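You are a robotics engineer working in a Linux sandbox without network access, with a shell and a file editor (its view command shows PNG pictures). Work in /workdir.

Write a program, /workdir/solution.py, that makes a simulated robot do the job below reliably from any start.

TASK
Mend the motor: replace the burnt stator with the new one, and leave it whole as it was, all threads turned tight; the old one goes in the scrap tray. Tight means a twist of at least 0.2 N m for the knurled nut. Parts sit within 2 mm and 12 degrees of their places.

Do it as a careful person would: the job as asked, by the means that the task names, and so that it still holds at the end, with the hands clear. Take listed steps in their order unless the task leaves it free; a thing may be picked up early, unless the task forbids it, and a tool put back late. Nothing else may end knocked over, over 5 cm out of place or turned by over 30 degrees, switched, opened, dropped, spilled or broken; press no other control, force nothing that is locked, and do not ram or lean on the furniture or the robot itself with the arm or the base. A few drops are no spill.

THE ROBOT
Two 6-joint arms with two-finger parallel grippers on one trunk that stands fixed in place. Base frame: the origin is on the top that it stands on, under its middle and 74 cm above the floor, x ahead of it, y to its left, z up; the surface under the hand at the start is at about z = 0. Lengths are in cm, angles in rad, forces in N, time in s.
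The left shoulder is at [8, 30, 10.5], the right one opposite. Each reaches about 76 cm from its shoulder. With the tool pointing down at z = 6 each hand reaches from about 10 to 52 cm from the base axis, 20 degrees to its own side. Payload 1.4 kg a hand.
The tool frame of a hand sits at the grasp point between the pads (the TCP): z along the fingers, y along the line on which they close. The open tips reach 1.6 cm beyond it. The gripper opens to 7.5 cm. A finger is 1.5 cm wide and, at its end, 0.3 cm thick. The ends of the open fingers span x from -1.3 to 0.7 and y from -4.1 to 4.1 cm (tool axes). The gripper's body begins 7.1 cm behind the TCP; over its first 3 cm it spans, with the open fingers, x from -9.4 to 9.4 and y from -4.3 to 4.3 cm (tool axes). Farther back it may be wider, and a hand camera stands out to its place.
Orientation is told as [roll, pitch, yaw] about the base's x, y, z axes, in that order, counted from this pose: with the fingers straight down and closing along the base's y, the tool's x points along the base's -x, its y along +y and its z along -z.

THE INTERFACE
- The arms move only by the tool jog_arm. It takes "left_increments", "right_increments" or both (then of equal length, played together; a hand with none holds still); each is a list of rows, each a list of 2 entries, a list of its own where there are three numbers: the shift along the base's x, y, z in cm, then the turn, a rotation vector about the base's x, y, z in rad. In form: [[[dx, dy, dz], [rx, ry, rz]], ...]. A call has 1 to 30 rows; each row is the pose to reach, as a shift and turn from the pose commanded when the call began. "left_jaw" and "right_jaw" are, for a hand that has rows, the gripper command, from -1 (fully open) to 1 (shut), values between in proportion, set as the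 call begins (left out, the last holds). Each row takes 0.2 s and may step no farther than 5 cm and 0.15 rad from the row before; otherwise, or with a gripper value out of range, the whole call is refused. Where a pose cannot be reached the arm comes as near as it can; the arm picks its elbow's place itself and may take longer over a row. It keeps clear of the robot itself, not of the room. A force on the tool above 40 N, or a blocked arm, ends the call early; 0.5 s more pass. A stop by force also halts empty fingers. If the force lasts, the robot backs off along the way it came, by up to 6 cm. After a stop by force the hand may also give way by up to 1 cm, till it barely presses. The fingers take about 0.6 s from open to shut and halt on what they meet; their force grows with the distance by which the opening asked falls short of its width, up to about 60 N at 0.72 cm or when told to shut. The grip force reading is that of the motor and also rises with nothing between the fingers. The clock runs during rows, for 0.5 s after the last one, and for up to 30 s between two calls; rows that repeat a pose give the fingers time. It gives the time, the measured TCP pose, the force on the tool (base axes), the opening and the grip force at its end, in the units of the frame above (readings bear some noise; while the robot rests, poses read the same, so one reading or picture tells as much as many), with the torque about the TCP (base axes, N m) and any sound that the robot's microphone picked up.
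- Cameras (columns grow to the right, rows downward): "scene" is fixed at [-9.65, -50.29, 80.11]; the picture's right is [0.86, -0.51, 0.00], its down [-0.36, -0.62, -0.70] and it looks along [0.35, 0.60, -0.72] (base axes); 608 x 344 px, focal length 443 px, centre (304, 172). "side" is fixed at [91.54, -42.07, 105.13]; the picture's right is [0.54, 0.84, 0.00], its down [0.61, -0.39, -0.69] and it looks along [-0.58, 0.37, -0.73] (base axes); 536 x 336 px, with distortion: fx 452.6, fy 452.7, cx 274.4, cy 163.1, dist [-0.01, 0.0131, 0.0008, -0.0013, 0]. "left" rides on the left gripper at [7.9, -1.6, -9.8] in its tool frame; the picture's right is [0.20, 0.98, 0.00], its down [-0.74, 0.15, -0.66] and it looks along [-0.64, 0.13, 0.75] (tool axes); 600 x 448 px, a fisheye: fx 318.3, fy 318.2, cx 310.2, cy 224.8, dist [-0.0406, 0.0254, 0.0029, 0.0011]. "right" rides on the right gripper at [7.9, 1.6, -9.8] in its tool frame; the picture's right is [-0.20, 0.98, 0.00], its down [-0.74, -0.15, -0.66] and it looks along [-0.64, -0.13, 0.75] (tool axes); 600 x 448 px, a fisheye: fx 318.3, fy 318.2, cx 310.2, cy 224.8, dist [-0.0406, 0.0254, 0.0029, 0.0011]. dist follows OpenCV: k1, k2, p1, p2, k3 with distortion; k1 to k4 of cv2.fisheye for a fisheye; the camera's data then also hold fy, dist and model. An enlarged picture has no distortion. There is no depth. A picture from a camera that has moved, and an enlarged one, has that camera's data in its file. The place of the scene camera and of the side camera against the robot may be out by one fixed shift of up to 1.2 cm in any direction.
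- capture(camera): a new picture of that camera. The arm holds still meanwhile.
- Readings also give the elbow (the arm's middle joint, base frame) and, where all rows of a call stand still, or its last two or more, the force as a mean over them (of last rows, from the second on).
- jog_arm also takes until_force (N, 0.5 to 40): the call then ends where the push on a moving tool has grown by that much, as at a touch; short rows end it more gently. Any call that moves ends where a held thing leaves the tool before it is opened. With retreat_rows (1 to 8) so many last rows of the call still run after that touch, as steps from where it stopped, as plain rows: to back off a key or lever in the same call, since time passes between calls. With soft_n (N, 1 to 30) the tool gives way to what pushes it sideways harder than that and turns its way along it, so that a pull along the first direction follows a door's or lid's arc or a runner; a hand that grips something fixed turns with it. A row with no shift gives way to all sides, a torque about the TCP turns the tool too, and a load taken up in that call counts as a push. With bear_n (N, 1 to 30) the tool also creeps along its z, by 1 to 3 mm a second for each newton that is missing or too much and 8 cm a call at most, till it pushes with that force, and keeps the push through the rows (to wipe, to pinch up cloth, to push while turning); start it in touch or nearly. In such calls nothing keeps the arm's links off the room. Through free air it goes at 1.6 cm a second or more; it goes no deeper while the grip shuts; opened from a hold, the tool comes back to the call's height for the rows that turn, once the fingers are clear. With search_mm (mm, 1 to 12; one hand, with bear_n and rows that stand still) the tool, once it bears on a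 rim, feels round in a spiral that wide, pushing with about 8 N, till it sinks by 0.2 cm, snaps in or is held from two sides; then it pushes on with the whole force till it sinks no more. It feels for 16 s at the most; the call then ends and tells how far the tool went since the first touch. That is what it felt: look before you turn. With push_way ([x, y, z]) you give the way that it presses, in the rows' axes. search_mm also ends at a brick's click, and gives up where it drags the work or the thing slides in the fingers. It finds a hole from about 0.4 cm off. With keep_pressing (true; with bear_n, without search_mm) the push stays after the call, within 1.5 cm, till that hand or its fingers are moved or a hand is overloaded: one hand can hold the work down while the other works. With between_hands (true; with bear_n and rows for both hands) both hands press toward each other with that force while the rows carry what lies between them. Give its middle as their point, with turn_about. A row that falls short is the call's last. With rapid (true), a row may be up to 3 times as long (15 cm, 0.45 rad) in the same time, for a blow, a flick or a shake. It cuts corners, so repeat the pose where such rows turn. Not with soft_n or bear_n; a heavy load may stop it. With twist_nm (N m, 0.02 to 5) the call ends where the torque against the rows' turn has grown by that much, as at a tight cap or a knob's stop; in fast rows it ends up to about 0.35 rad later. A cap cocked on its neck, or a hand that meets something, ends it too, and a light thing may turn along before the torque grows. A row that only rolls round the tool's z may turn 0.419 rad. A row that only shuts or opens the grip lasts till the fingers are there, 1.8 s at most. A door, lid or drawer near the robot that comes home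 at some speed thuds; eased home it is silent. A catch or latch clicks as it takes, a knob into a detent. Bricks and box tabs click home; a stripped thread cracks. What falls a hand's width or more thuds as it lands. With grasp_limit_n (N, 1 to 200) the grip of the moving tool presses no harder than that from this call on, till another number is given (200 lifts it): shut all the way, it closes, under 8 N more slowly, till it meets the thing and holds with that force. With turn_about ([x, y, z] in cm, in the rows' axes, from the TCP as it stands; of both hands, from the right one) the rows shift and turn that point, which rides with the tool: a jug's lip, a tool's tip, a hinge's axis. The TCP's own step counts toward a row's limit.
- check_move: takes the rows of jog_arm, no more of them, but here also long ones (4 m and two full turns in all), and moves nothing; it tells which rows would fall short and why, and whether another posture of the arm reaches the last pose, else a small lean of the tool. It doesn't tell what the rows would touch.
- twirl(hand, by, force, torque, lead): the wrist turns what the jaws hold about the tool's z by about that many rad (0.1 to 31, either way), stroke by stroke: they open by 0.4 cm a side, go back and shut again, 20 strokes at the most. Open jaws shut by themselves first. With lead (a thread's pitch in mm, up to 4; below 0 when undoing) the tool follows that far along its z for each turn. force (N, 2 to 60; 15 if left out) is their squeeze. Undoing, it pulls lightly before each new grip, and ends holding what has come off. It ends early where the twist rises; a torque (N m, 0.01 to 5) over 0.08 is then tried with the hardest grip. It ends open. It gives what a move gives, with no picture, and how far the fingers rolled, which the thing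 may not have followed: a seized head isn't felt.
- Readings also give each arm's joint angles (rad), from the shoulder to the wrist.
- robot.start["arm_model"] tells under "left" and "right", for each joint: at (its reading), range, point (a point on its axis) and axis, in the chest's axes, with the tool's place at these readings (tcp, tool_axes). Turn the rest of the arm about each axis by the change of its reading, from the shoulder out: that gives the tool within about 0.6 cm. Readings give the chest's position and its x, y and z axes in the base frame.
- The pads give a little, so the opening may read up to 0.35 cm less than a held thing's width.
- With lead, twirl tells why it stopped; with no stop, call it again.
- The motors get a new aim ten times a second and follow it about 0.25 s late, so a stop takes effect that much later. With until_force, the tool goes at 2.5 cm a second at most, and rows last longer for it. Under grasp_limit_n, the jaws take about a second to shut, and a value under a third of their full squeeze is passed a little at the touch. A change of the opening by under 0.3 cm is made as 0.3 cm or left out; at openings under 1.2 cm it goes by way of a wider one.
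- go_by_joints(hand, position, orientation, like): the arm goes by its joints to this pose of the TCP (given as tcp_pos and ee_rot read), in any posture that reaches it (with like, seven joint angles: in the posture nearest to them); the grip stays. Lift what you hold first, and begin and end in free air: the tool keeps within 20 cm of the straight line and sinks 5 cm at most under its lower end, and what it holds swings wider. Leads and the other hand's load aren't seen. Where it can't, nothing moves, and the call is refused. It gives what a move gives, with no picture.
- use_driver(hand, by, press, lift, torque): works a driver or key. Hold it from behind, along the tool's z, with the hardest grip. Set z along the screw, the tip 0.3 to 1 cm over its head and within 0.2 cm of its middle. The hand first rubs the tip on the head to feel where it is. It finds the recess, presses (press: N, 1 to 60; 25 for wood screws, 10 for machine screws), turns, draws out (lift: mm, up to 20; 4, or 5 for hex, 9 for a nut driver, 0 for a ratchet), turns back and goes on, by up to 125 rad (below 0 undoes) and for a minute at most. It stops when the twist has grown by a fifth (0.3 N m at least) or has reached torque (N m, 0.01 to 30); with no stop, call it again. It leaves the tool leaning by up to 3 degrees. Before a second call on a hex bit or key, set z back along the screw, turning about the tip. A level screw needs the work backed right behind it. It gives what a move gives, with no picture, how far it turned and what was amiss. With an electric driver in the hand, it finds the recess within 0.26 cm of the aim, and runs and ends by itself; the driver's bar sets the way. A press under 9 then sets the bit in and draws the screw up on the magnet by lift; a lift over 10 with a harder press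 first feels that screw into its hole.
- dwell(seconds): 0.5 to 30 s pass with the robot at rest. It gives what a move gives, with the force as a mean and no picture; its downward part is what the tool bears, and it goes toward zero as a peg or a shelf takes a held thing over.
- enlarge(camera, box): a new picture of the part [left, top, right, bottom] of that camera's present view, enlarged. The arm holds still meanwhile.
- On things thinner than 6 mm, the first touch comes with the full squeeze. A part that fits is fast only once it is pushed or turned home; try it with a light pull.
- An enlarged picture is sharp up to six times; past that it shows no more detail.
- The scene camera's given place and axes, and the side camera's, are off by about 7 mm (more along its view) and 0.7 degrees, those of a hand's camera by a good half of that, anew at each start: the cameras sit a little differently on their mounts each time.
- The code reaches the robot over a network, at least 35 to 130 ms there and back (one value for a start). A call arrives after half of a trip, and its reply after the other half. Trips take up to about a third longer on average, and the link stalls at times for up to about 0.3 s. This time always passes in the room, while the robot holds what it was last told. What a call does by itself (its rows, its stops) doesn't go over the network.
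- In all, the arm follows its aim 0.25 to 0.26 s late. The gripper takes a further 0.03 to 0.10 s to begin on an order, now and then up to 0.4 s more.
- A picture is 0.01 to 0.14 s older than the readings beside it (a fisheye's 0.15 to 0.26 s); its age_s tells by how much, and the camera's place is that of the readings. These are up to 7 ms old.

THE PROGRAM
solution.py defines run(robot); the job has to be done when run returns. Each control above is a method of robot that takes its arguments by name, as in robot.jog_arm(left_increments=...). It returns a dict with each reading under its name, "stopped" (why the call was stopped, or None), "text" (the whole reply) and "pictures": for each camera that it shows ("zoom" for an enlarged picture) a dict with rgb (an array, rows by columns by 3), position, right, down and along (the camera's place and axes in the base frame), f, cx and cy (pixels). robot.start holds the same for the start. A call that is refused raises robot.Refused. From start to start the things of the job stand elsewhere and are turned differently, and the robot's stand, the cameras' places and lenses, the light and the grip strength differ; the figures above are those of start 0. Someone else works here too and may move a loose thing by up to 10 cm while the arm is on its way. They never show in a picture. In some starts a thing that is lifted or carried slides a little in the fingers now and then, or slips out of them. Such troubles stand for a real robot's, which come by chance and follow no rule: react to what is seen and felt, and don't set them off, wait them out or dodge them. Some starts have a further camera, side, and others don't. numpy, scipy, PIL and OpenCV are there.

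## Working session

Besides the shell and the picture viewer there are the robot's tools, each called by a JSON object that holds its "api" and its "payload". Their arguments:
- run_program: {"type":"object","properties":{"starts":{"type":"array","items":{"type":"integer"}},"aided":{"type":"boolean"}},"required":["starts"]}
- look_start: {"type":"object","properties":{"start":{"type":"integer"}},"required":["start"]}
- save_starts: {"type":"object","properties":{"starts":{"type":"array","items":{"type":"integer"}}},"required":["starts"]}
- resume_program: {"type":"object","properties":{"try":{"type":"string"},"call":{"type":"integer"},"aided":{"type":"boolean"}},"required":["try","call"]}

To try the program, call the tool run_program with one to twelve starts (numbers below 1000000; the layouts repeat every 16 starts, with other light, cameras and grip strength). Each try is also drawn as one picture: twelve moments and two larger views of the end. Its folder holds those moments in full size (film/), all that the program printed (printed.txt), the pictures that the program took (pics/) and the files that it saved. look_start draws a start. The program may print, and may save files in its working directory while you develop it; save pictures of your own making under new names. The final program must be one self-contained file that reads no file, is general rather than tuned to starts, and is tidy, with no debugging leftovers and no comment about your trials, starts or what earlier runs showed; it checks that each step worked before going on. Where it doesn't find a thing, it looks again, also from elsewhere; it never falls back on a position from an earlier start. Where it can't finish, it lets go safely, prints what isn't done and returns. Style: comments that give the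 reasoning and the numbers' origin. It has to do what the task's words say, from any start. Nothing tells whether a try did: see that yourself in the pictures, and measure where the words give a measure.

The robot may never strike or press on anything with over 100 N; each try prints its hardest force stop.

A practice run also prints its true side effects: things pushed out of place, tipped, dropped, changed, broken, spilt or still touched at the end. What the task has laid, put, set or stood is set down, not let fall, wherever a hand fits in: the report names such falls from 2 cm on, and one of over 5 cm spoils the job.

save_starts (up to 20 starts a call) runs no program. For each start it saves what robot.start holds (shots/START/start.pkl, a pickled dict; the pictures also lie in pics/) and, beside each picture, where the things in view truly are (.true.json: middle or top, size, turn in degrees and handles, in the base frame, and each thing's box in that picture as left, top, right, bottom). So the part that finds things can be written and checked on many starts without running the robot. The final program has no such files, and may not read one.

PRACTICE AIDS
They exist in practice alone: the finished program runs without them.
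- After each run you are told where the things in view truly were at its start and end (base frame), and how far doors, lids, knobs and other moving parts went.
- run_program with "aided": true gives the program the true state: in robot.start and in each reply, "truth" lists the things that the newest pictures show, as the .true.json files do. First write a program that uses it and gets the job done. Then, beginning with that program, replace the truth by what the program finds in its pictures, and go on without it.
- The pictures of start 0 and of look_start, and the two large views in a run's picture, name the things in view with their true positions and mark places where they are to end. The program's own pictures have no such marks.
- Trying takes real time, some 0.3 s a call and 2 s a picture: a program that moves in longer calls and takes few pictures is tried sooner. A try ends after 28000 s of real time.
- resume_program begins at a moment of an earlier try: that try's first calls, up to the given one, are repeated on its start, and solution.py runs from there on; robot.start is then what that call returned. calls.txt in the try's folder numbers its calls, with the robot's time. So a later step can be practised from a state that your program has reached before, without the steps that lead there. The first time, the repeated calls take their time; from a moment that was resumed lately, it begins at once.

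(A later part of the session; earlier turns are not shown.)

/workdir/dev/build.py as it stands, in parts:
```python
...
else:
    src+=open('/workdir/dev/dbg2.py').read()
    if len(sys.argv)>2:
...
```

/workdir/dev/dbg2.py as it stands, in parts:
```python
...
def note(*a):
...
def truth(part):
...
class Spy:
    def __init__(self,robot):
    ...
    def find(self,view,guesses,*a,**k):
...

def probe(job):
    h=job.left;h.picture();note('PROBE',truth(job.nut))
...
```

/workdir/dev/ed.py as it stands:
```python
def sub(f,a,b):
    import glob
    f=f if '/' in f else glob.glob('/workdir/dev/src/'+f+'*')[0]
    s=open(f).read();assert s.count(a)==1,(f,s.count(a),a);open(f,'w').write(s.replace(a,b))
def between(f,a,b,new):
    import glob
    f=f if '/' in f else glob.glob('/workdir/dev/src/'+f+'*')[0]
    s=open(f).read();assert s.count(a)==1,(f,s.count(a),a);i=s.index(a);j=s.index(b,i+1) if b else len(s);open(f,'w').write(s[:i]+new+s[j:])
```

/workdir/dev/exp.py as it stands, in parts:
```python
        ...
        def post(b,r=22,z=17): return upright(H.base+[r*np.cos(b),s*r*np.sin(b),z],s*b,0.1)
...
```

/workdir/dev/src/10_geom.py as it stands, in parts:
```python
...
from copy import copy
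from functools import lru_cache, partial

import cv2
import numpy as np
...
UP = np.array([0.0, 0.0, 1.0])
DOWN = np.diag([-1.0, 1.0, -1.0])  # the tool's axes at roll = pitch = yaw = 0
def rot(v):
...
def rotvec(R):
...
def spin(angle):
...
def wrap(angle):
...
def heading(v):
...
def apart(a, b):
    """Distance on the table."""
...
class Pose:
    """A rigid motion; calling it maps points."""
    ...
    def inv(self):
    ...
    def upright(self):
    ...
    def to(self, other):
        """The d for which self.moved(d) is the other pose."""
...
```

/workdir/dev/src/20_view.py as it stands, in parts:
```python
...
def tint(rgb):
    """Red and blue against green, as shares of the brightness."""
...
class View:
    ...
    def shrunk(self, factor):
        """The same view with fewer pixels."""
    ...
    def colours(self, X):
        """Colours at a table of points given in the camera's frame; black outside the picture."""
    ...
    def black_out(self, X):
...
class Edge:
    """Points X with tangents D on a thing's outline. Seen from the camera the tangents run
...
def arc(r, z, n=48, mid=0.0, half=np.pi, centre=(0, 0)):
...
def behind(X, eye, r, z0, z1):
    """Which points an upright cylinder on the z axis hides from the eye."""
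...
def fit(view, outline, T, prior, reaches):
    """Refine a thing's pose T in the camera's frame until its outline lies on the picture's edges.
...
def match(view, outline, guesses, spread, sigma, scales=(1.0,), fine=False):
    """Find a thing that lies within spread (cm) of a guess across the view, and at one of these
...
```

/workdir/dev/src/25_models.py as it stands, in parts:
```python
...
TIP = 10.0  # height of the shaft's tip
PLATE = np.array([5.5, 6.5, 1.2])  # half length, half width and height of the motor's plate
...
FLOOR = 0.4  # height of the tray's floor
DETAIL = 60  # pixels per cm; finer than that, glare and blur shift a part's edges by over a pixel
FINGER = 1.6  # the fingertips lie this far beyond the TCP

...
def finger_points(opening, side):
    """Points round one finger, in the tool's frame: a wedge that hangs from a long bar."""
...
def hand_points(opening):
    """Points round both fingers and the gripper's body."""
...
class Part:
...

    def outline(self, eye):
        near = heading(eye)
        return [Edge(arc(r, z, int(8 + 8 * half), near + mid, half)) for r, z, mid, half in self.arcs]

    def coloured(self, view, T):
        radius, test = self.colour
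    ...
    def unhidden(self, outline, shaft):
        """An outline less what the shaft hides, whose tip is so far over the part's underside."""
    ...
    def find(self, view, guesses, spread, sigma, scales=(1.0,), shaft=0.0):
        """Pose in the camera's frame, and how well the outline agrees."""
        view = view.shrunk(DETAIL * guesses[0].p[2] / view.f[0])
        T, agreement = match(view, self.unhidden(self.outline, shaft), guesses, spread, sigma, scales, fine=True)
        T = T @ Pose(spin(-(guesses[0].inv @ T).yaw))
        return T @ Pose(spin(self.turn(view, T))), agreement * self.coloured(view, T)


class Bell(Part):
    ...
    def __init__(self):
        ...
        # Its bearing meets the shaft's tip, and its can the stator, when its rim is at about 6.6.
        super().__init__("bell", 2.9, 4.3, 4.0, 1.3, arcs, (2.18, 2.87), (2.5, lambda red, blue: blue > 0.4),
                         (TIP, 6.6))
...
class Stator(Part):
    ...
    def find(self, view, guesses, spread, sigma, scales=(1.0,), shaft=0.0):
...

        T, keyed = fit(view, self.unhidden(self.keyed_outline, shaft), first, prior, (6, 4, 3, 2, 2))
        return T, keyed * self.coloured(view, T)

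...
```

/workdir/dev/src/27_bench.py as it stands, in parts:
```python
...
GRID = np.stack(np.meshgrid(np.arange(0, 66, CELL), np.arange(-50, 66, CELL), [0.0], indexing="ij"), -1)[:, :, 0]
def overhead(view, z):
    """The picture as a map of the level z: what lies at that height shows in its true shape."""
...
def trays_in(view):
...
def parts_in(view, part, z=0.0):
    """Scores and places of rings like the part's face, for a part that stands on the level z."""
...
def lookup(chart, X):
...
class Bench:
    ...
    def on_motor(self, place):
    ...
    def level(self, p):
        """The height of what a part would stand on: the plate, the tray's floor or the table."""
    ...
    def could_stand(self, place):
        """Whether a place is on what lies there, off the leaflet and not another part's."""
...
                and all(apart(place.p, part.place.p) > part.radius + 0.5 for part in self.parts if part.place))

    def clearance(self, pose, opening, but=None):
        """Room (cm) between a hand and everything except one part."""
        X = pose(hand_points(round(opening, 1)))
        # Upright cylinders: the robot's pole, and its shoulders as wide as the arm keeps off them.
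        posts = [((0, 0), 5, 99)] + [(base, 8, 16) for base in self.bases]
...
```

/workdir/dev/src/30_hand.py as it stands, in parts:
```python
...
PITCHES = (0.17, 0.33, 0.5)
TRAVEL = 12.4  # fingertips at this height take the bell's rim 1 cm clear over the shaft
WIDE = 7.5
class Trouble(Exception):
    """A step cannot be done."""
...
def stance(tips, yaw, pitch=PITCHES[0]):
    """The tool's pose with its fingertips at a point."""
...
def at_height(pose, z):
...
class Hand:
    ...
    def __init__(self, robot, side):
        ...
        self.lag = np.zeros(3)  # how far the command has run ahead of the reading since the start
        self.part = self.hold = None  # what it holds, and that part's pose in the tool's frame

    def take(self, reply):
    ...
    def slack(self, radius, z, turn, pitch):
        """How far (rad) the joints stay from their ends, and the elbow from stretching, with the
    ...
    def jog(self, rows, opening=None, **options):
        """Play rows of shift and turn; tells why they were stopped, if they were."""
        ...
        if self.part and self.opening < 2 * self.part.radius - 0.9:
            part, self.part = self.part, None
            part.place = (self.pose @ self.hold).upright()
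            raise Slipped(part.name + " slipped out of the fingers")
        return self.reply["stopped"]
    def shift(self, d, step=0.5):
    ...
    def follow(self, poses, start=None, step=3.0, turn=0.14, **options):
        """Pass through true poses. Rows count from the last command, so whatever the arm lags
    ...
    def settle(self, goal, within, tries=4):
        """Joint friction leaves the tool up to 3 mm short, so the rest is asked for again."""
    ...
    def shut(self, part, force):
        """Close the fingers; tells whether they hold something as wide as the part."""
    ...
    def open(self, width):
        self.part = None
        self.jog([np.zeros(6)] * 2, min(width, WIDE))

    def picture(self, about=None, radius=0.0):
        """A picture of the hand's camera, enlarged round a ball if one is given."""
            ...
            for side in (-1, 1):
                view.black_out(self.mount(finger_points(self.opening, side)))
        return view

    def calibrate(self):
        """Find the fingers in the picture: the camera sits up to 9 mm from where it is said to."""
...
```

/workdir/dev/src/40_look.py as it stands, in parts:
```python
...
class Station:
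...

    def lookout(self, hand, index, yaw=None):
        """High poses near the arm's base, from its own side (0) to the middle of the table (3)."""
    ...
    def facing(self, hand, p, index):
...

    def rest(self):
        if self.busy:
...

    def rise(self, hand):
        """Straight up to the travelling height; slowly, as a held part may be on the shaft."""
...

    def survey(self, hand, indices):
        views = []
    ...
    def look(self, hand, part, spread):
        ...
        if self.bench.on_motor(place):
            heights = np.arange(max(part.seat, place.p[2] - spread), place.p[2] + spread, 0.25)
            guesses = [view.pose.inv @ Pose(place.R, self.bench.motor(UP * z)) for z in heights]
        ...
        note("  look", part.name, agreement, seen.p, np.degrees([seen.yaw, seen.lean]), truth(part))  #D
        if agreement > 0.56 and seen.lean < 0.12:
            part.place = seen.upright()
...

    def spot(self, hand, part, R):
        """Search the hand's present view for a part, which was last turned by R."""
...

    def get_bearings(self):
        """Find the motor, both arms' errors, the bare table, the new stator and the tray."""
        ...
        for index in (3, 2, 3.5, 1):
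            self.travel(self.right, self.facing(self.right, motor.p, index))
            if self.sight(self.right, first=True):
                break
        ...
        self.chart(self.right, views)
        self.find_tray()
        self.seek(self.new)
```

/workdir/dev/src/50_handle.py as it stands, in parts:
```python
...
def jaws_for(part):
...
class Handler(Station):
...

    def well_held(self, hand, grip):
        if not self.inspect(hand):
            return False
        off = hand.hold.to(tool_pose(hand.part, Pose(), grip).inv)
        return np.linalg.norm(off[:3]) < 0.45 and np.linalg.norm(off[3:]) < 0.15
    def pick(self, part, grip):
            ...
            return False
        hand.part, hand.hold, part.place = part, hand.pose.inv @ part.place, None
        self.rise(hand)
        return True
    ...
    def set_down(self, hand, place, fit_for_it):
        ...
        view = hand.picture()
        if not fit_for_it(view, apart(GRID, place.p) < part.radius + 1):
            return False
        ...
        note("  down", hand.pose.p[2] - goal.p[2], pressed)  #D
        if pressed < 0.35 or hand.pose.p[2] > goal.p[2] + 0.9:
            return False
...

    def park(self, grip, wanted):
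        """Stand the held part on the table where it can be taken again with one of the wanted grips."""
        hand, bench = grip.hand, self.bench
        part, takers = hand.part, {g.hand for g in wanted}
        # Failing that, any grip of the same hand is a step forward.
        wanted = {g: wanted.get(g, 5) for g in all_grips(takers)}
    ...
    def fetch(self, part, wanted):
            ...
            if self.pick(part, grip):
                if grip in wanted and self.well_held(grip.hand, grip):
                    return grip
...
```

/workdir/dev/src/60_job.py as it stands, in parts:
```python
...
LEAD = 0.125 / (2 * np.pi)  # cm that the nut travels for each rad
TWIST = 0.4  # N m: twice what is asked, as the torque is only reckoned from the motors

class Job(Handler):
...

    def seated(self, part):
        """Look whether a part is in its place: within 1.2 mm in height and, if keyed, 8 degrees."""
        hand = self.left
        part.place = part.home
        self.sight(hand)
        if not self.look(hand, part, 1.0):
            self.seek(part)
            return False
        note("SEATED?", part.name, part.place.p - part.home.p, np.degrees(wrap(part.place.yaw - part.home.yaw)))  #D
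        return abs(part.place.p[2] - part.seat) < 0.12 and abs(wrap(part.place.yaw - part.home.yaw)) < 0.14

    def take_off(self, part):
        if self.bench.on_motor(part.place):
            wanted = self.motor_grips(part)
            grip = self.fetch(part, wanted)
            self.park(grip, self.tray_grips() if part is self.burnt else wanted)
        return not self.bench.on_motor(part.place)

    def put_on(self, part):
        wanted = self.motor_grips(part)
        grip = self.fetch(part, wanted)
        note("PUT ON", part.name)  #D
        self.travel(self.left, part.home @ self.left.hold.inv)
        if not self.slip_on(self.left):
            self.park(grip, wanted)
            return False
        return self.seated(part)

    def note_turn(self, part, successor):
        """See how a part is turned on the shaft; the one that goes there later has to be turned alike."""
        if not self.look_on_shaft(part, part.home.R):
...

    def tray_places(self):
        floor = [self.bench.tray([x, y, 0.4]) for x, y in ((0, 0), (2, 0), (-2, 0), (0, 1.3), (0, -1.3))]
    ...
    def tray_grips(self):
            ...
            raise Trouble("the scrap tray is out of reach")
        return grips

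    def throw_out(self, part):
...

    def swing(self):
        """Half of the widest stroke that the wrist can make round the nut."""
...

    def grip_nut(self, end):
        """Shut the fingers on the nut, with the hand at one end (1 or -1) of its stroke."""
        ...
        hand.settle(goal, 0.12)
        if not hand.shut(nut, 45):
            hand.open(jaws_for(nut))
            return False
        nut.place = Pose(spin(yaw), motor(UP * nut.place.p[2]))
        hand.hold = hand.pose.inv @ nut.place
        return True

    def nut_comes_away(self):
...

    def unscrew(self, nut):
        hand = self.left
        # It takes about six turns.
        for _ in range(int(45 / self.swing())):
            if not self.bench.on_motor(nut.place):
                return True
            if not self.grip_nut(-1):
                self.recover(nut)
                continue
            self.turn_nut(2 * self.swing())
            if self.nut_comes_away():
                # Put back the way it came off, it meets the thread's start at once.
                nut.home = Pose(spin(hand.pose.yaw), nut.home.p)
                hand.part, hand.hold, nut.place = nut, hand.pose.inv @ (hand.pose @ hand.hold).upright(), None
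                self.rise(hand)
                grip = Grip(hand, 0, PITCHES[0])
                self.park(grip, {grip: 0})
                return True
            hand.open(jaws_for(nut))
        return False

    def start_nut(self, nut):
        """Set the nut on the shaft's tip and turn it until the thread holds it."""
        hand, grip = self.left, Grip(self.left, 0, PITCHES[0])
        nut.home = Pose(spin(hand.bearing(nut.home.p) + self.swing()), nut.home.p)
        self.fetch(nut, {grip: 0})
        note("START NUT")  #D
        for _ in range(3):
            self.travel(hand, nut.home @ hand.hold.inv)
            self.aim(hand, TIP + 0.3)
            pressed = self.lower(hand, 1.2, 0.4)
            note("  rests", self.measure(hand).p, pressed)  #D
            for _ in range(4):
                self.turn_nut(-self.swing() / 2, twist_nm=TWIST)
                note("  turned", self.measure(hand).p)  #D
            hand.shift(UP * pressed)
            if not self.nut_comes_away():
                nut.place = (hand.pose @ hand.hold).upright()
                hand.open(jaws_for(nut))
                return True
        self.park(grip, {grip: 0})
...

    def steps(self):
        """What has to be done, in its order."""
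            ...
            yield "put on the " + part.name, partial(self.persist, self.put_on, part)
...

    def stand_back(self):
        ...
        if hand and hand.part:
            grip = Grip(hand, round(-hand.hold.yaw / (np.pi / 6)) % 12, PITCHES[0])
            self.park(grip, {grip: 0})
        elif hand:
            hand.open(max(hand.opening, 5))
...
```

```bash
cd /workdir/dev; python3 - <<'EOF'
from ed import *
# --- scoring in a coarser picture
sub('25','''        view = view.shrunk(DETAIL * guesses[0].p[2] / view.f[0])
        T, agreement = match(view, self.unhidden(self.outline, shaft), guesses, spread, sigma, scales, fine=True)
        T = T @ Pose(spin(-(guesses[0].inv @ T).yaw))
        return T @ Pose(spin(self.turn(view, T))), agreement * self.coloured(view, T)
''','''        outline = self.unhidden(self.outline, shaft)
        T, _ = match(view, outline, guesses, spread, sigma, scales, fine=True)
        T = T @ Pose(spin(-(guesses[0].inv @ T).yaw))
        return T @ Pose(spin(self.turn(view, T))), self.agreement(view, outline, T)
''')
sub('25','''    def coloured(self, view, T):''','''    def agreement(self, view, outline, T):
        """How well the picture bears out a pose. Glare and blur shift edges by 0.2 mm, so it is
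        judged at 50 pixels per cm."""
        coarse = view.shrunk(50 * T.p[2] / view.f[0])
        return fit(coarse, outline, T, lambda P: T.to(P) / 0.02, (2,))[1] * self.coloured(view, T)

    def coloured(self, view, T):''')
sub('25','''        view = view.shrunk(DETAIL * guesses[0].p[2] / view.f[0])
        first, agreement = super().find(''','''        first, _ = super().find(''')
sub('25','''        T, keyed = fit(view, self.unhidden(self.keyed_outline, shaft), first, prior, (6, 4, 3, 2, 2))
        return T, keyed * self.coloured(view, T)''','''        outline = self.unhidden(self.keyed_outline, shaft)
        T, _ = fit(view, outline, first, prior, (6, 4, 3, 2, 2))
        return T, self.agreement(view, outline, T)''')
between('25','DETAIL = 60','FINGER = 1.6','')
sub('25','super().__init__("bell", 2.9, 4.3, 4.0, 1.3,','super().__init__("bell", 2.9, 4.3, 4.05, 1.3,')
sub('25','''    def outline(self, eye):
        near = heading(eye)
        return [Edge(arc(r, z''','''    def body(self):
        """Points round both rims."""
        return np.vstack([arc(self.radius, z, 12)[0] for z in (0, self.height)])

    def outline(self, eye):
        near = heading(eye)
        return [Edge(arc(r, z''')
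# --- bench
sub('27','''        return (abs(self.level(place.p) - place.p[2]) < 0.6 and lookup(self.from_leaflet, place.p) > 0
''','''        return (abs(self.level(place.p) - place.p[2]) < 0.6 and lookup(self.from_leaflet, place.p) > 0
                and apart(place.p, self.motor.p) > 3.3
''')
sub('27','''    def clearance(self, pose, opening, but=None):
        """Room (cm) between a hand and everything except one part."""
        X = pose(hand_points(round(opening, 1)))
''','''    def clearance(self, pose, opening, but=None, hold=None):
        """Room (cm) between a hand and everything except one part, which it may be holding."""
        X = pose(hand_points(round(opening, 1)))
        if hold:
            X = np.vstack([X, (pose @ hold)(but.body())])
''')
# --- hand
sub('30','''        self.part = self.hold = None  # what it holds, and that part's pose in the tool's frame
''','''        self.part = self.grip = self.hold = None  # what it holds, how, and that part's pose in the tool's frame
        # The lens also tells where a part would show whole: clear of the open fingers and of the edge.
        self.lens.clear[:] = 1
        for finger in (-1, 1):
            self.lens.black_out(self.told(finger_points(WIDE, finger)))
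        self.lens.clear = cv2.erode(self.lens.clear, np.ones((45, 45)), borderValue=0)
''')
sub('30','''            part, self.part = self.part, None
            part.place = (self.pose @ self.hold).upright()
''','''            part, part.place = self.part, (self.pose @ self.hold).upright()
            self.part = self.hold = None
''')
sub('30','''        self.part = None
        self.jog([np.zeros(6)] * 2, min(width, WIDE))''','''        self.part = self.hold = None
        self.jog([np.zeros(6)] * 2, min(width, WIDE))''')
sub('30','''                view.black_out(self.mount(finger_points(self.opening, side)))
''','''                view.black_out(self.mount(finger_points(self.opening, side)))
            if self.part:
                view.black_out((self.mount @ self.hold)(self.part.body()))
''')
sub('30','''    def picture(self''','''    def twist(self):
        """The torque about the vertical, at rest."""
        self.take(self.robot.dwell(seconds=0.5))
        return self.reply[self.side + "_wrist_torque"][2]

    def picture(self''')
# --- station
between('40','    def lookout(','    def rest(','''    def lookout(self, hand, index, turn=0.0, radius=22):
        """High poses round the arm's base, from its own side (0) to the middle of the table (3)."""
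        bearing = (0.7 - 0.55 * index) * (1 if hand is self.left else -1)
        return stance(hand.polar(bearing, radius, 19.8 - 0.2 * radius), bearing + turn, 0.1 + 0.01 * (radius - 22))

''')
between('40','    def rise(','    def survey(','''    def height(self, hand, pose):
        """The fingertips' height for passing there. An empty hand stays above the shaft; a part is
        carried as low as is clear, just over the tray's rim or the bell, so that it cannot fall far."""
        if hand.part and apart(pose(UP * FINGER), self.bench.motor.p) > 2:
            for z in hand.part.grip + 3.7, hand.part.grip + 5.8:
                if self.bench.clearance(at_height(pose, z), hand.opening, hand.part, hand.hold) > 1.2:
                    return z
        return TRAVEL

    def rise(self, hand):
        """Straight up to the travelling height; slowly, as a held part may be on the shaft."""
        top = at_height(hand.pose, self.height(hand, hand.pose))
        for _ in range(4):
            if hand.pose.p[2] > top.p[2] - 0.35:
                return
            hand.follow([top], step=0.6 if hand.part else 1.5)
        if hand.pose.p[2] < top.p[2] - 0.6:
            raise Trouble("the %s hand does not come up" % hand.side)

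    def route(self, hand, goal):
        """Poses a row apart that swing round the arm's base to the goal."""
        def polar(pose):
            tips = pose(UP * FINGER)
            return np.r_[hand.bearing(tips), apart(tips, hand.base), max(tips[2], TRAVEL),
                         wrap(pose.yaw - hand.bearing(tips)), rotvec(spin(-pose.yaw) @ pose.R @ DOWN)]

        def posed(v):
            R = spin(v[0] + v[3]) @ rot(v[4:]) @ DOWN
            return Pose(R, hand.polar(*v[:3]) - R[:, 2] * FINGER)

        a, b = polar(hand.pose), polar(goal)
        # The leaflet is all that stands this high: the arm draws in as far as it takes to pass it.
        for radius in (99, 34, 30, 26, 22):
            corners = [a] + [np.r_[v[0], min(v[1], radius), v[2:]] for v in (a, b)] + [b]
            path = [posed(a)]
            for u, v in zip(corners, corners[1:]):
                d = np.abs(v - u)
                rows = int(np.ceil(max(np.hypot(d[0] * max(u[1], v[1]), d[1]) / 2.8, d[2] / 2.8,
                                       (d[0] + d[3] + d[4:].sum()) / 0.13)))
                path += map(posed, np.linspace(u, v, rows + 1)[1:])
            if not self.bench.motor:
                break
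            room = [self.bench.clearance(pose, hand.opening, hand.part, hand.hold) for pose in path]
            if min(room) > min(1.5, room[0], room[-1]) - 0.2:
                break
        if not hand.part:
            return path
        # The arm follows a row or two late, so it is sent up that much early and down that much late.
        heights = [self.height(hand, pose) for pose in path]
        return [at_height(pose, max(heights[max(i - 2, 0):i + 3])) for i, pose in enumerate(path)]

    def travel(self, hand, goal, opening=None):
        """Rise, and go to above the goal."""
        if self.busy is not hand:
            self.rest()
        self.busy = hand
        self.rise(hand)
        path = self.route(hand, goal)
        stopped = hand.follow(path, opening=opening)
        if stopped or hand.settle(path[-1], 0.5, 3) > 1.5:
            raise Trouble("the %s hand does not get to where it should: %s" % (hand.side, stopped))

    def looking_round(self, hands, near):
        """Take the hands from lookout to lookout. Each is the one that shows most of the table that
        has not been seen well yet, above all near a point."""
        bench, X = self.bench, GRID[::15, ::15].reshape(-1, 3)
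        X = X[(np.min([apart(X, hand.base) for hand in self.hands], axis=0) < 54) & (lookup(bench.from_leaflet, X) > 0)]
        doubt, posts = 0.02 + np.exp(-apart(X, near) / 7), []
        for hand, index, turn, radius in product(hands, range(4), (0, -1.125, 1.125), (22, 32)):
            pose = self.lookout(hand, index, turn, radius)
            if hand.slack(radius, 14, turn, PITCHES[0]) > 0.05 and bench.clearance(pose, WIDE) > 2:
                camera = pose @ hand.mount.inv
                shown = hand.lens.colours(camera.inv(X)[None])[0, :, 0]
                shown *= ~behind(bench.motor.inv(X), bench.motor.inv(camera.p), 3.5, 0, 9)
                # Parts show well up to 30 cm away, and hardly at 50.
                posts.append((hand, pose, shown * np.clip((50 - np.linalg.norm(X - camera.p, axis=1)) / 20, 0, 1)))
        for _ in range(min(len(posts), 16)):
            gains = [doubt @ shown * (1.3 if hand is self.busy else 1) for hand, _, shown in posts]
            hand, pose, shown = posts.pop(np.argmax(gains))
            self.travel(hand, pose, WIDE)
            yield hand
            doubt *= 1 - 0.8 * shown

''')
sub('10','from functools import lru_cache, partial\n','from functools import lru_cache, partial\nfrom itertools import product\n')
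sub('40','heights = np.arange(max(part.seat, place.p[2] - spread), place.p[2] + spread, 0.25)','heights = np.arange(max(part.seat, place.p[2] - spread), max(part.seat, place.p[2]) + spread, 0.25)')
sub('40','if agreement > 0.56 and','if agreement > 0.6 and')
between('40','    def spot(','    def get_bearings(','''    def spot(self, hand, part, last):
        """Search the hand's present view for a part; those nearest to its last place count a little more."""
        part.place, view = None, hand.picture()
        found = [(score - 0.005 * apart(place.p, last.p), place)
                 for z in (0, PLATE[2]) for score, place in parts_in(view, part, z)
                 if self.bench.could_stand(place) and np.linalg.norm(place.p - view.pose.p) < 50]
        for _, place in sorted(found, key=lambda c: -c[0])[:4]:
            part.place = Pose(last.R, place.p)
            if self.look(hand, part, 1.2):
                return True
            part.place = None
        return False

    def look_on_shaft(self, part, R):
        """Look from up to three sides whether a part is on the shaft, at its seat or above."""
        hand, motor = self.left, self.bench.motor
        for turn in (0, 0.7, -0.7):
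            self.travel(hand, stance(motor.p, hand.bearing(motor.p) + turn), WIDE)
            self.sight(hand)
            for z in np.arange(part.seat, TIP, 2.4):
                part.place = Pose(R, motor(UP * z))
                if self.look(hand, part, 1.3):
                    return True
        part.place = None
        return False

    def seek(self, part):
        """Find a part whose place is not known, or which is not there any more."""
        motor = self.bench.motor
        last, part.place = part.place or motor, None
        note("SEEK", part.name, last.p)  #D
        self.rise(self.busy)
        if self.spot(self.busy, part, last):
            return
        if last is not motor and apart(last.p, motor.p) < 2 and self.look_on_shaft(part, last.R):
            return
        if not any(self.spot(hand, part, last) for hand in self.looking_round(self.hands, last.p)):
            raise Trouble("the %s is not to be found" % part.name)

    def find_tray(self, hands, views=()):
        """Take the best view of the tray: of these, or of new ones until one shows all of it."""
        found = [candidate for view in views for candidate in trays_in(view)]
        lookouts = self.looking_round(hands, self.bench.tray.p if self.bench.tray else np.array([30, 0]))
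        for count in range(12):
            score, place = max(found, key=lambda c: c[0], default=(0, None))
            note("tray", score, place and place.p, truth("scrap tray"))  #D
            if score > max(0.8 - 0.05 * count, 0.55):
                self.bench.tray = place
                return
            found += trays_in(next(lookouts, self.busy).picture())
        raise Trouble("the scrap tray is not to be found")

''')
sub('40','''            self.travel(self.right, self.facing(self.right, motor.p, index))
''','''            post = self.lookout(self.right, index)
            turn = np.clip(wrap(heading(motor.p - post.p) - post.yaw), -1.3, 1.3)
            self.travel(self.right, self.lookout(self.right, index, turn))
''')
sub('40','        self.find_tray()\n','        self.find_tray(self.hands, views)\n')
# --- handler
sub('50','''        hand.part, hand.hold, part.place = part, hand.pose.inv @ part.place, None
''','''        hand.part, hand.grip, hand.hold, part.place = part, grip, hand.pose.inv @ part.place, None
''')
sub('50','view, apart(GRID, place.p) < part.radius + 1)','view, apart(GRID, place.p) < part.radius + 1.5)')
sub('50','hand.pose.p[2] > goal.p[2] + 0.9','hand.pose.p[2] > goal.p[2] + 1.1')
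sub('50','''    def park(self, grip, wanted):''','''    def park(self, hand, wanted):''')
sub('50','''        hand, bench = grip.hand, self.bench
        part, takers = hand.part, {g.hand for g in wanted}
''','''        bench, part, grip, takers = self.bench, hand.part, hand.grip, {g.hand for g in wanted}
''')
sub('50','''                    return grip
                self.park(grip, wanted)''','''                    return grip.hand
                self.park(grip.hand, wanted)''')
sub('50','''    def well_held(self, hand, grip):''','''    def well_held(self, hand):''')
sub('50','tool_pose(hand.part, Pose(), grip).inv','tool_pose(hand.part, Pose(), hand.grip).inv')
sub('50','self.well_held(grip.hand, grip)','self.well_held(grip.hand)')
# --- job
between('60','    def take_off(','    def note_turn(','''    def take_off(self, part):
        if self.bench.on_motor(part.place):
            wanted = self.motor_grips(part)
            self.park(self.fetch(part, wanted), self.tray_grips() if part is self.burnt else wanted)
        return not self.bench.on_motor(part.place)

    def put_on(self, part):
        if self.bench.on_motor(part.place) and self.seated(part):
            return True
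        wanted = self.motor_grips(part)
        hand = self.fetch(part, wanted)
        note("PUT ON", part.name)  #D
        self.travel(hand, part.home @ hand.hold.inv)
        if not self.slip_on(hand):
            self.park(hand, wanted)
            return False
        return self.seated(part)

''')
between('60','    def tray_places(','    def swing(','''    def tray_hand(self):
        return min(self.hands, key=lambda hand: apart(hand.base, self.bench.tray.p))

    def tray_place(self, grip):
        """The best place on the tray's floor for the burnt stator in this grip, with its effort."""
        floor = [self.bench.tray([x, y, FLOOR]) for x, y in ((0, 0), (2, 0), (-2, 0), (0, 1.3), (0, -1.3))]
        return min(((0.3 * apart(p, floor[0]) + self.effort(self.burnt, place, grip), place)
                    for p in floor for place in all_ways_round(p)), key=lambda c: c[0])

    def tray_grips(self):
        """It may stand any way round in the tray, so only the hand's lean matters."""
        hand = self.tray_hand()
        efforts = {pitch: self.tray_place(Grip(hand, 0, pitch))[0] for pitch in PITCHES}
        grips = {grip: efforts[grip.pitch] for grip in all_grips([hand]) if efforts[grip.pitch] < np.inf}
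        if not grips:
            raise Trouble("the scrap tray is out of reach")
        return grips

    def throw_out(self, part):
        """Stand a part in the tray, unless a look shows that it is in there."""
        def red(view, cells):
            image = overhead(view, FLOOR)
            seen = cells & (image.mean(2) > 0)
            note("  red", seen.sum(), (tint(image)[seen][:, 0] > 0.3).mean())  #D
            return seen.any() and (tint(image)[seen][:, 0] > 0.3).mean() > 0.8

        hand = self.tray_hand()
        self.find_tray([hand])
        if self.bench.level(part.place.p) == FLOOR and not self.look(hand, part, 1.6):
            self.seek(part)
        if self.bench.level(part.place.p) != FLOOR:
            hand = self.fetch(part, self.tray_grips())
            if not self.set_down(hand, self.tray_place(hand.grip)[1], red):
                self.park(hand, self.tray_grips())
        return self.bench.level(part.place.p) == FLOOR

''')
sub('60','''    def grip_nut(self, end):''','''    def grip_nut(self, end, squeeze=45):''')
sub('60','''        if not hand.shut(nut, 45):
            hand.open(jaws_for(nut))
            return False
        nut.place = Pose(spin(yaw), motor(UP * nut.place.p[2]))
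        hand.hold = hand.pose.inv @ nut.place
        return True
''','''        return hand.shut(nut, squeeze)
''')
between('60','    def unscrew(','    def steps(','''    def unscrew(self, nut):
        hand = self.left
        # It takes about six turns.
        for _ in range(int(45 / self.swing())):
            if not self.bench.on_motor(nut.place):
                return True
            if not self.grip_nut(-1):
                self.recover(nut)
                continue
            hold = hand.pose.inv @ Pose(spin(hand.pose.yaw), nut.place.p)
            self.turn_nut(2 * self.swing())
            # The thread ends 0.5 mm under the tip.
            if nut.place.p[2] > TIP - 0.5 and self.nut_comes_away():
                hand.part, hand.grip, hand.hold, nut.place = nut, Grip(hand, 0, PITCHES[0]), hold, None
                self.rise(hand)
                self.park(hand, {hand.grip: 0})
                return True
            hand.open(jaws_for(nut))
        return False

    def start_nut(self, nut):
        """Set the nut on the shaft's tip and turn it until the thread holds it."""
        wanted = {Grip(self.left, 0, PITCHES[0]): 0}
        hand = self.fetch(nut, wanted)
        nut.home = Pose(spin(hand.bearing(nut.home.p) + self.swing()), nut.home.p)
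        note("START NUT")  #D
        for _ in range(3):
            self.travel(hand, nut.home @ hand.hold.inv)
            self.aim(hand, TIP + 0.3)
            pressed = self.lower(hand, 1.2, 0.4)
            note("  rests", self.measure(hand).p, pressed)  #D
            self.turn_nut(-2 * self.swing(), twist_nm=TIGHT)
            hand.shift(UP * pressed)
            if not self.nut_comes_away():
                nut.place = Pose(None, self.bench.motor(UP * TIP))
                hand.open(jaws_for(nut))
                return True
        self.park(hand, wanted)
        return False

    def strain(self):
        """Turn on by a wrist's play at a time, and give the greatest twist that is met. The nut
        slides in the fingers at 0.4 to 0.55 N m, which spares the thread."""
        twists = []
        for _ in range(5):
            self.turn_nut(-0.04)
            twists.append(self.left.twist())
        note("STRAIN", twists)  #D
        return max(twists)

    def screw_on(self, nut):
        if not self.bench.on_motor(nut.place) and not self.start_nut(nut):
            return False
        squeeze = 45
        for stroke in range(int(45 / self.swing())):
            if not self.grip_nut(1, squeeze):
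                self.recover(nut)
                return False
            over = nut.place.p[2] - nut.seat
            stopped = self.turn_nut(-2 * self.swing(), twist_nm=0.25)
            twist = self.strain() if stopped or over < 0.03 else 0
            note("TWIST", bool(stopped), twist, over)  #D
            self.left.open(jaws_for(nut))
            if twist > TIGHT and over < 0.2:
                return self.seated(nut)
            # Stiff far above its seat, or not sinking: it sits askew and has to come off again.
            if twist > TIGHT or (stroke * self.swing() > 9 and over > 0.6):
                self.unscrew(nut)
                return False
            if twist > 0.2:
                squeeze = 60
        return False

''')
sub('60','TWIST = 0.4  # N m: twice what is asked, as the torque is only reckoned from the motors','TIGHT = 0.34  # N m: the 0.2 that is asked for, and the wrist\'s friction of up to 0.14')
sub('60','''        yield "start the nut", partial(self.persist, self.start_nut, nut)
        yield "tighten the nut", partial(self.persist, self.tighten, nut)
''','''        yield "screw the nut on tight", partial(self.persist, self.screw_on, nut)
        yield "see that the burnt stator is still in the tray", partial(self.persist, self.throw_out, burnt)
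''')
sub('60','''            grip = Grip(hand, round(-hand.hold.yaw / (np.pi / 6)) % 12, PITCHES[0])
            self.park(grip, {grip: 0})
''','''            self.park(hand, {hand.grip: 0})
''')
between('60','    def seated(','    def take_off(','''    def seated(self, part):
        """Look whether a part is in its place: within 1.5 mm in height and 8 degrees in its turn."""
        hand, home = self.left, part.home
        part.place = home
        if self.busy is not hand or apart(hand.pose.p, home.p) > 2 or not (self.sight(hand) and self.look(hand, part, 1.0)):
            self.seek(part)
        note("SEATED?", part.name, part.place.p - home.p, np.degrees(wrap(part.place.yaw - home.yaw)))  #D
        return np.linalg.norm(part.place.p - home.p) < 0.15 and abs(wrap(part.place.yaw - home.yaw)) < 0.14

''')
between('/workdir/dev/dbg2.py','def probe(job)',None,'')
EOF
cd ..; python3 dev/build.py dev; cd dev; S=6 python3 ev.py nut,collar,spacer,bell,stator '013*'
```

```text
1677 lines
collar false   1 [0.14 0.14 0.14 0.14]  1:544
collar held   19 [0.75 0.76 0.82 0.87] z -0.03+-0.08 moved [0. 0. 0.] 14:602 13:571 14:204
collar shaft  10 [0.68 0.69 0.79 0.9 ] z 0.01+-0.18 moved [0. 0. 0.] 14:186 14:182 4:174
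collar table   9 [0.88 0.89 0.91 0.96] z -0.06+-0.10 moved [0. 0. 0.] 10:190 12:210 3:536
nut    false   1 [0.04 0.04 0.04 0.04]  10:539
nut    held   26 [0.59 0.84 0.89 0.93] z -0.06+-0.06 moved [0. 0. 0.] 12:650 12:650 12:668
nut    shaft  42 [0.78 0.8  0.91 0.96] z 0.03+-0.05 moved [0. 0. 0.] 8:32 15:46 4:714
nut    table   4 [0.78 0.79 0.86 0.93] z -0.02+-0.11 moved [0. 0. 0.] 14:610 3:584 15:169
spacer held   16 [0.8  0.81 0.85 0.88] z 0.03+-0.08 moved [0. 0. 0.] 11:458 11:429 11:272
spacer shaft   2 [0.83 0.83 0.84 0.85] z 0.04+-0.02 moved [0. 0. 0.] 15:233 10:431
spacer table   6 [0.85 0.85 0.88 0.91] z -0.01+-0.08 moved [0. 0. 0.] 4:429 12:458 14:284
stator false  56 [0.   0.   0.15 0.88]  13:299 15:312 15:309
stator held   25 [0.87 0.91 0.97 1.  ] z 0.06+-0.11 moved [0. 0. 0.] 4:400 0:407 4:380
stator shaft   9 [0.89 0.89 0.95 0.97] z 0.04+-0.02 moved [0. 0. 0.] 4:271 10:254 8:272
stator table  26 [0.18 0.75 0.84 0.96] z 0.22+-0.31 moved [0. 0. 0.] 13:311 10:320 12:403
```

```bash
cd /workdir; ls; wc -l dev/src/*; cat dev/src/10_geom*
```

```text
__pycache__
base0.py
dev
kin.py
mont.py
pics
runs
shots
solution.py
start0
t1.py
vw.py
   81 dev/src/10_geom.py
  234 dev/src/20_view.py
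  178 dev/src/25_models.py
  172 dev/src/27_bench.py
  197 dev/src/30_hand.py
  274 dev/src/40_look.py
  179 dev/src/50_handle.py
  297 dev/src/60_job.py
 1612 total
from collections import namedtuple
from copy import copy
from functools import lru_cache, partial
from itertools import product

import cv2
import numpy as np
from scipy.spatial.transform import Rotation

UP = np.array([0.0, 0.0, 1.0])
DOWN = np.diag([-1.0, 1.0, -1.0])  # the tool's axes at roll = pitch = yaw = 0


def rot(v):
    return Rotation.from_rotvec(np.asarray(v, float)).as_matrix()


def rotvec(R):
    return Rotation.from_matrix(R).as_rotvec()


def spin(angle):
    c, s = np.cos(angle), np.sin(angle)
    return np.array([[c, -s, 0], [s, c, 0], [0, 0, 1.0]])


def unit(v):
    return v / np.maximum(np.linalg.norm(v, axis=-1, keepdims=True), 1e-12)


def wrap(angle):
    return (angle + np.pi) % (2 * np.pi) - np.pi


def heading(v):
    return np.arctan2(v[1], v[0])


def apart(a, b):
    """Distance on the table."""
    return np.linalg.norm(np.asarray(a)[..., :2] - np.asarray(b)[..., :2], axis=-1)


class Pose:
    """A rigid motion; calling it maps points."""

    def __init__(self, R=None, p=(0, 0, 0)):
        self.R = np.eye(3) if R is None else np.array(R, float)
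        self.p = np.array(p, float)

    def __matmul__(self, other):
        return Pose(self.R @ other.R, self.R @ other.p + self.p)

    def __call__(self, X):
        return np.asarray(X, float) @ self.R.T + self.p

    @property
    def inv(self):
        return Pose(self.R.T, -self.R.T @ self.p)

    @property
    def yaw(self):
        return wrap(heading(self.R[:, 1]) - np.pi / 2)

    @property
    def lean(self):
        return np.arccos(np.clip(self.R[2, 2], -1, 1))

    def upright(self):
        return Pose(spin(self.yaw), self.p)

    def raised(self, dz):
        return Pose(self.R, self.p + UP * dz)

    def moved(self, d):
        """Shifted by d[:3] and turned about its own origin by d[3:]."""
        return Pose(rot(d[3:]) @ self.R, self.p + d[:3])

    def to(self, other):
        """The d for which self.moved(d) is the other pose."""
        return np.r_[other.p - self.p, rotvec(other.R @ self.R.T)]
```

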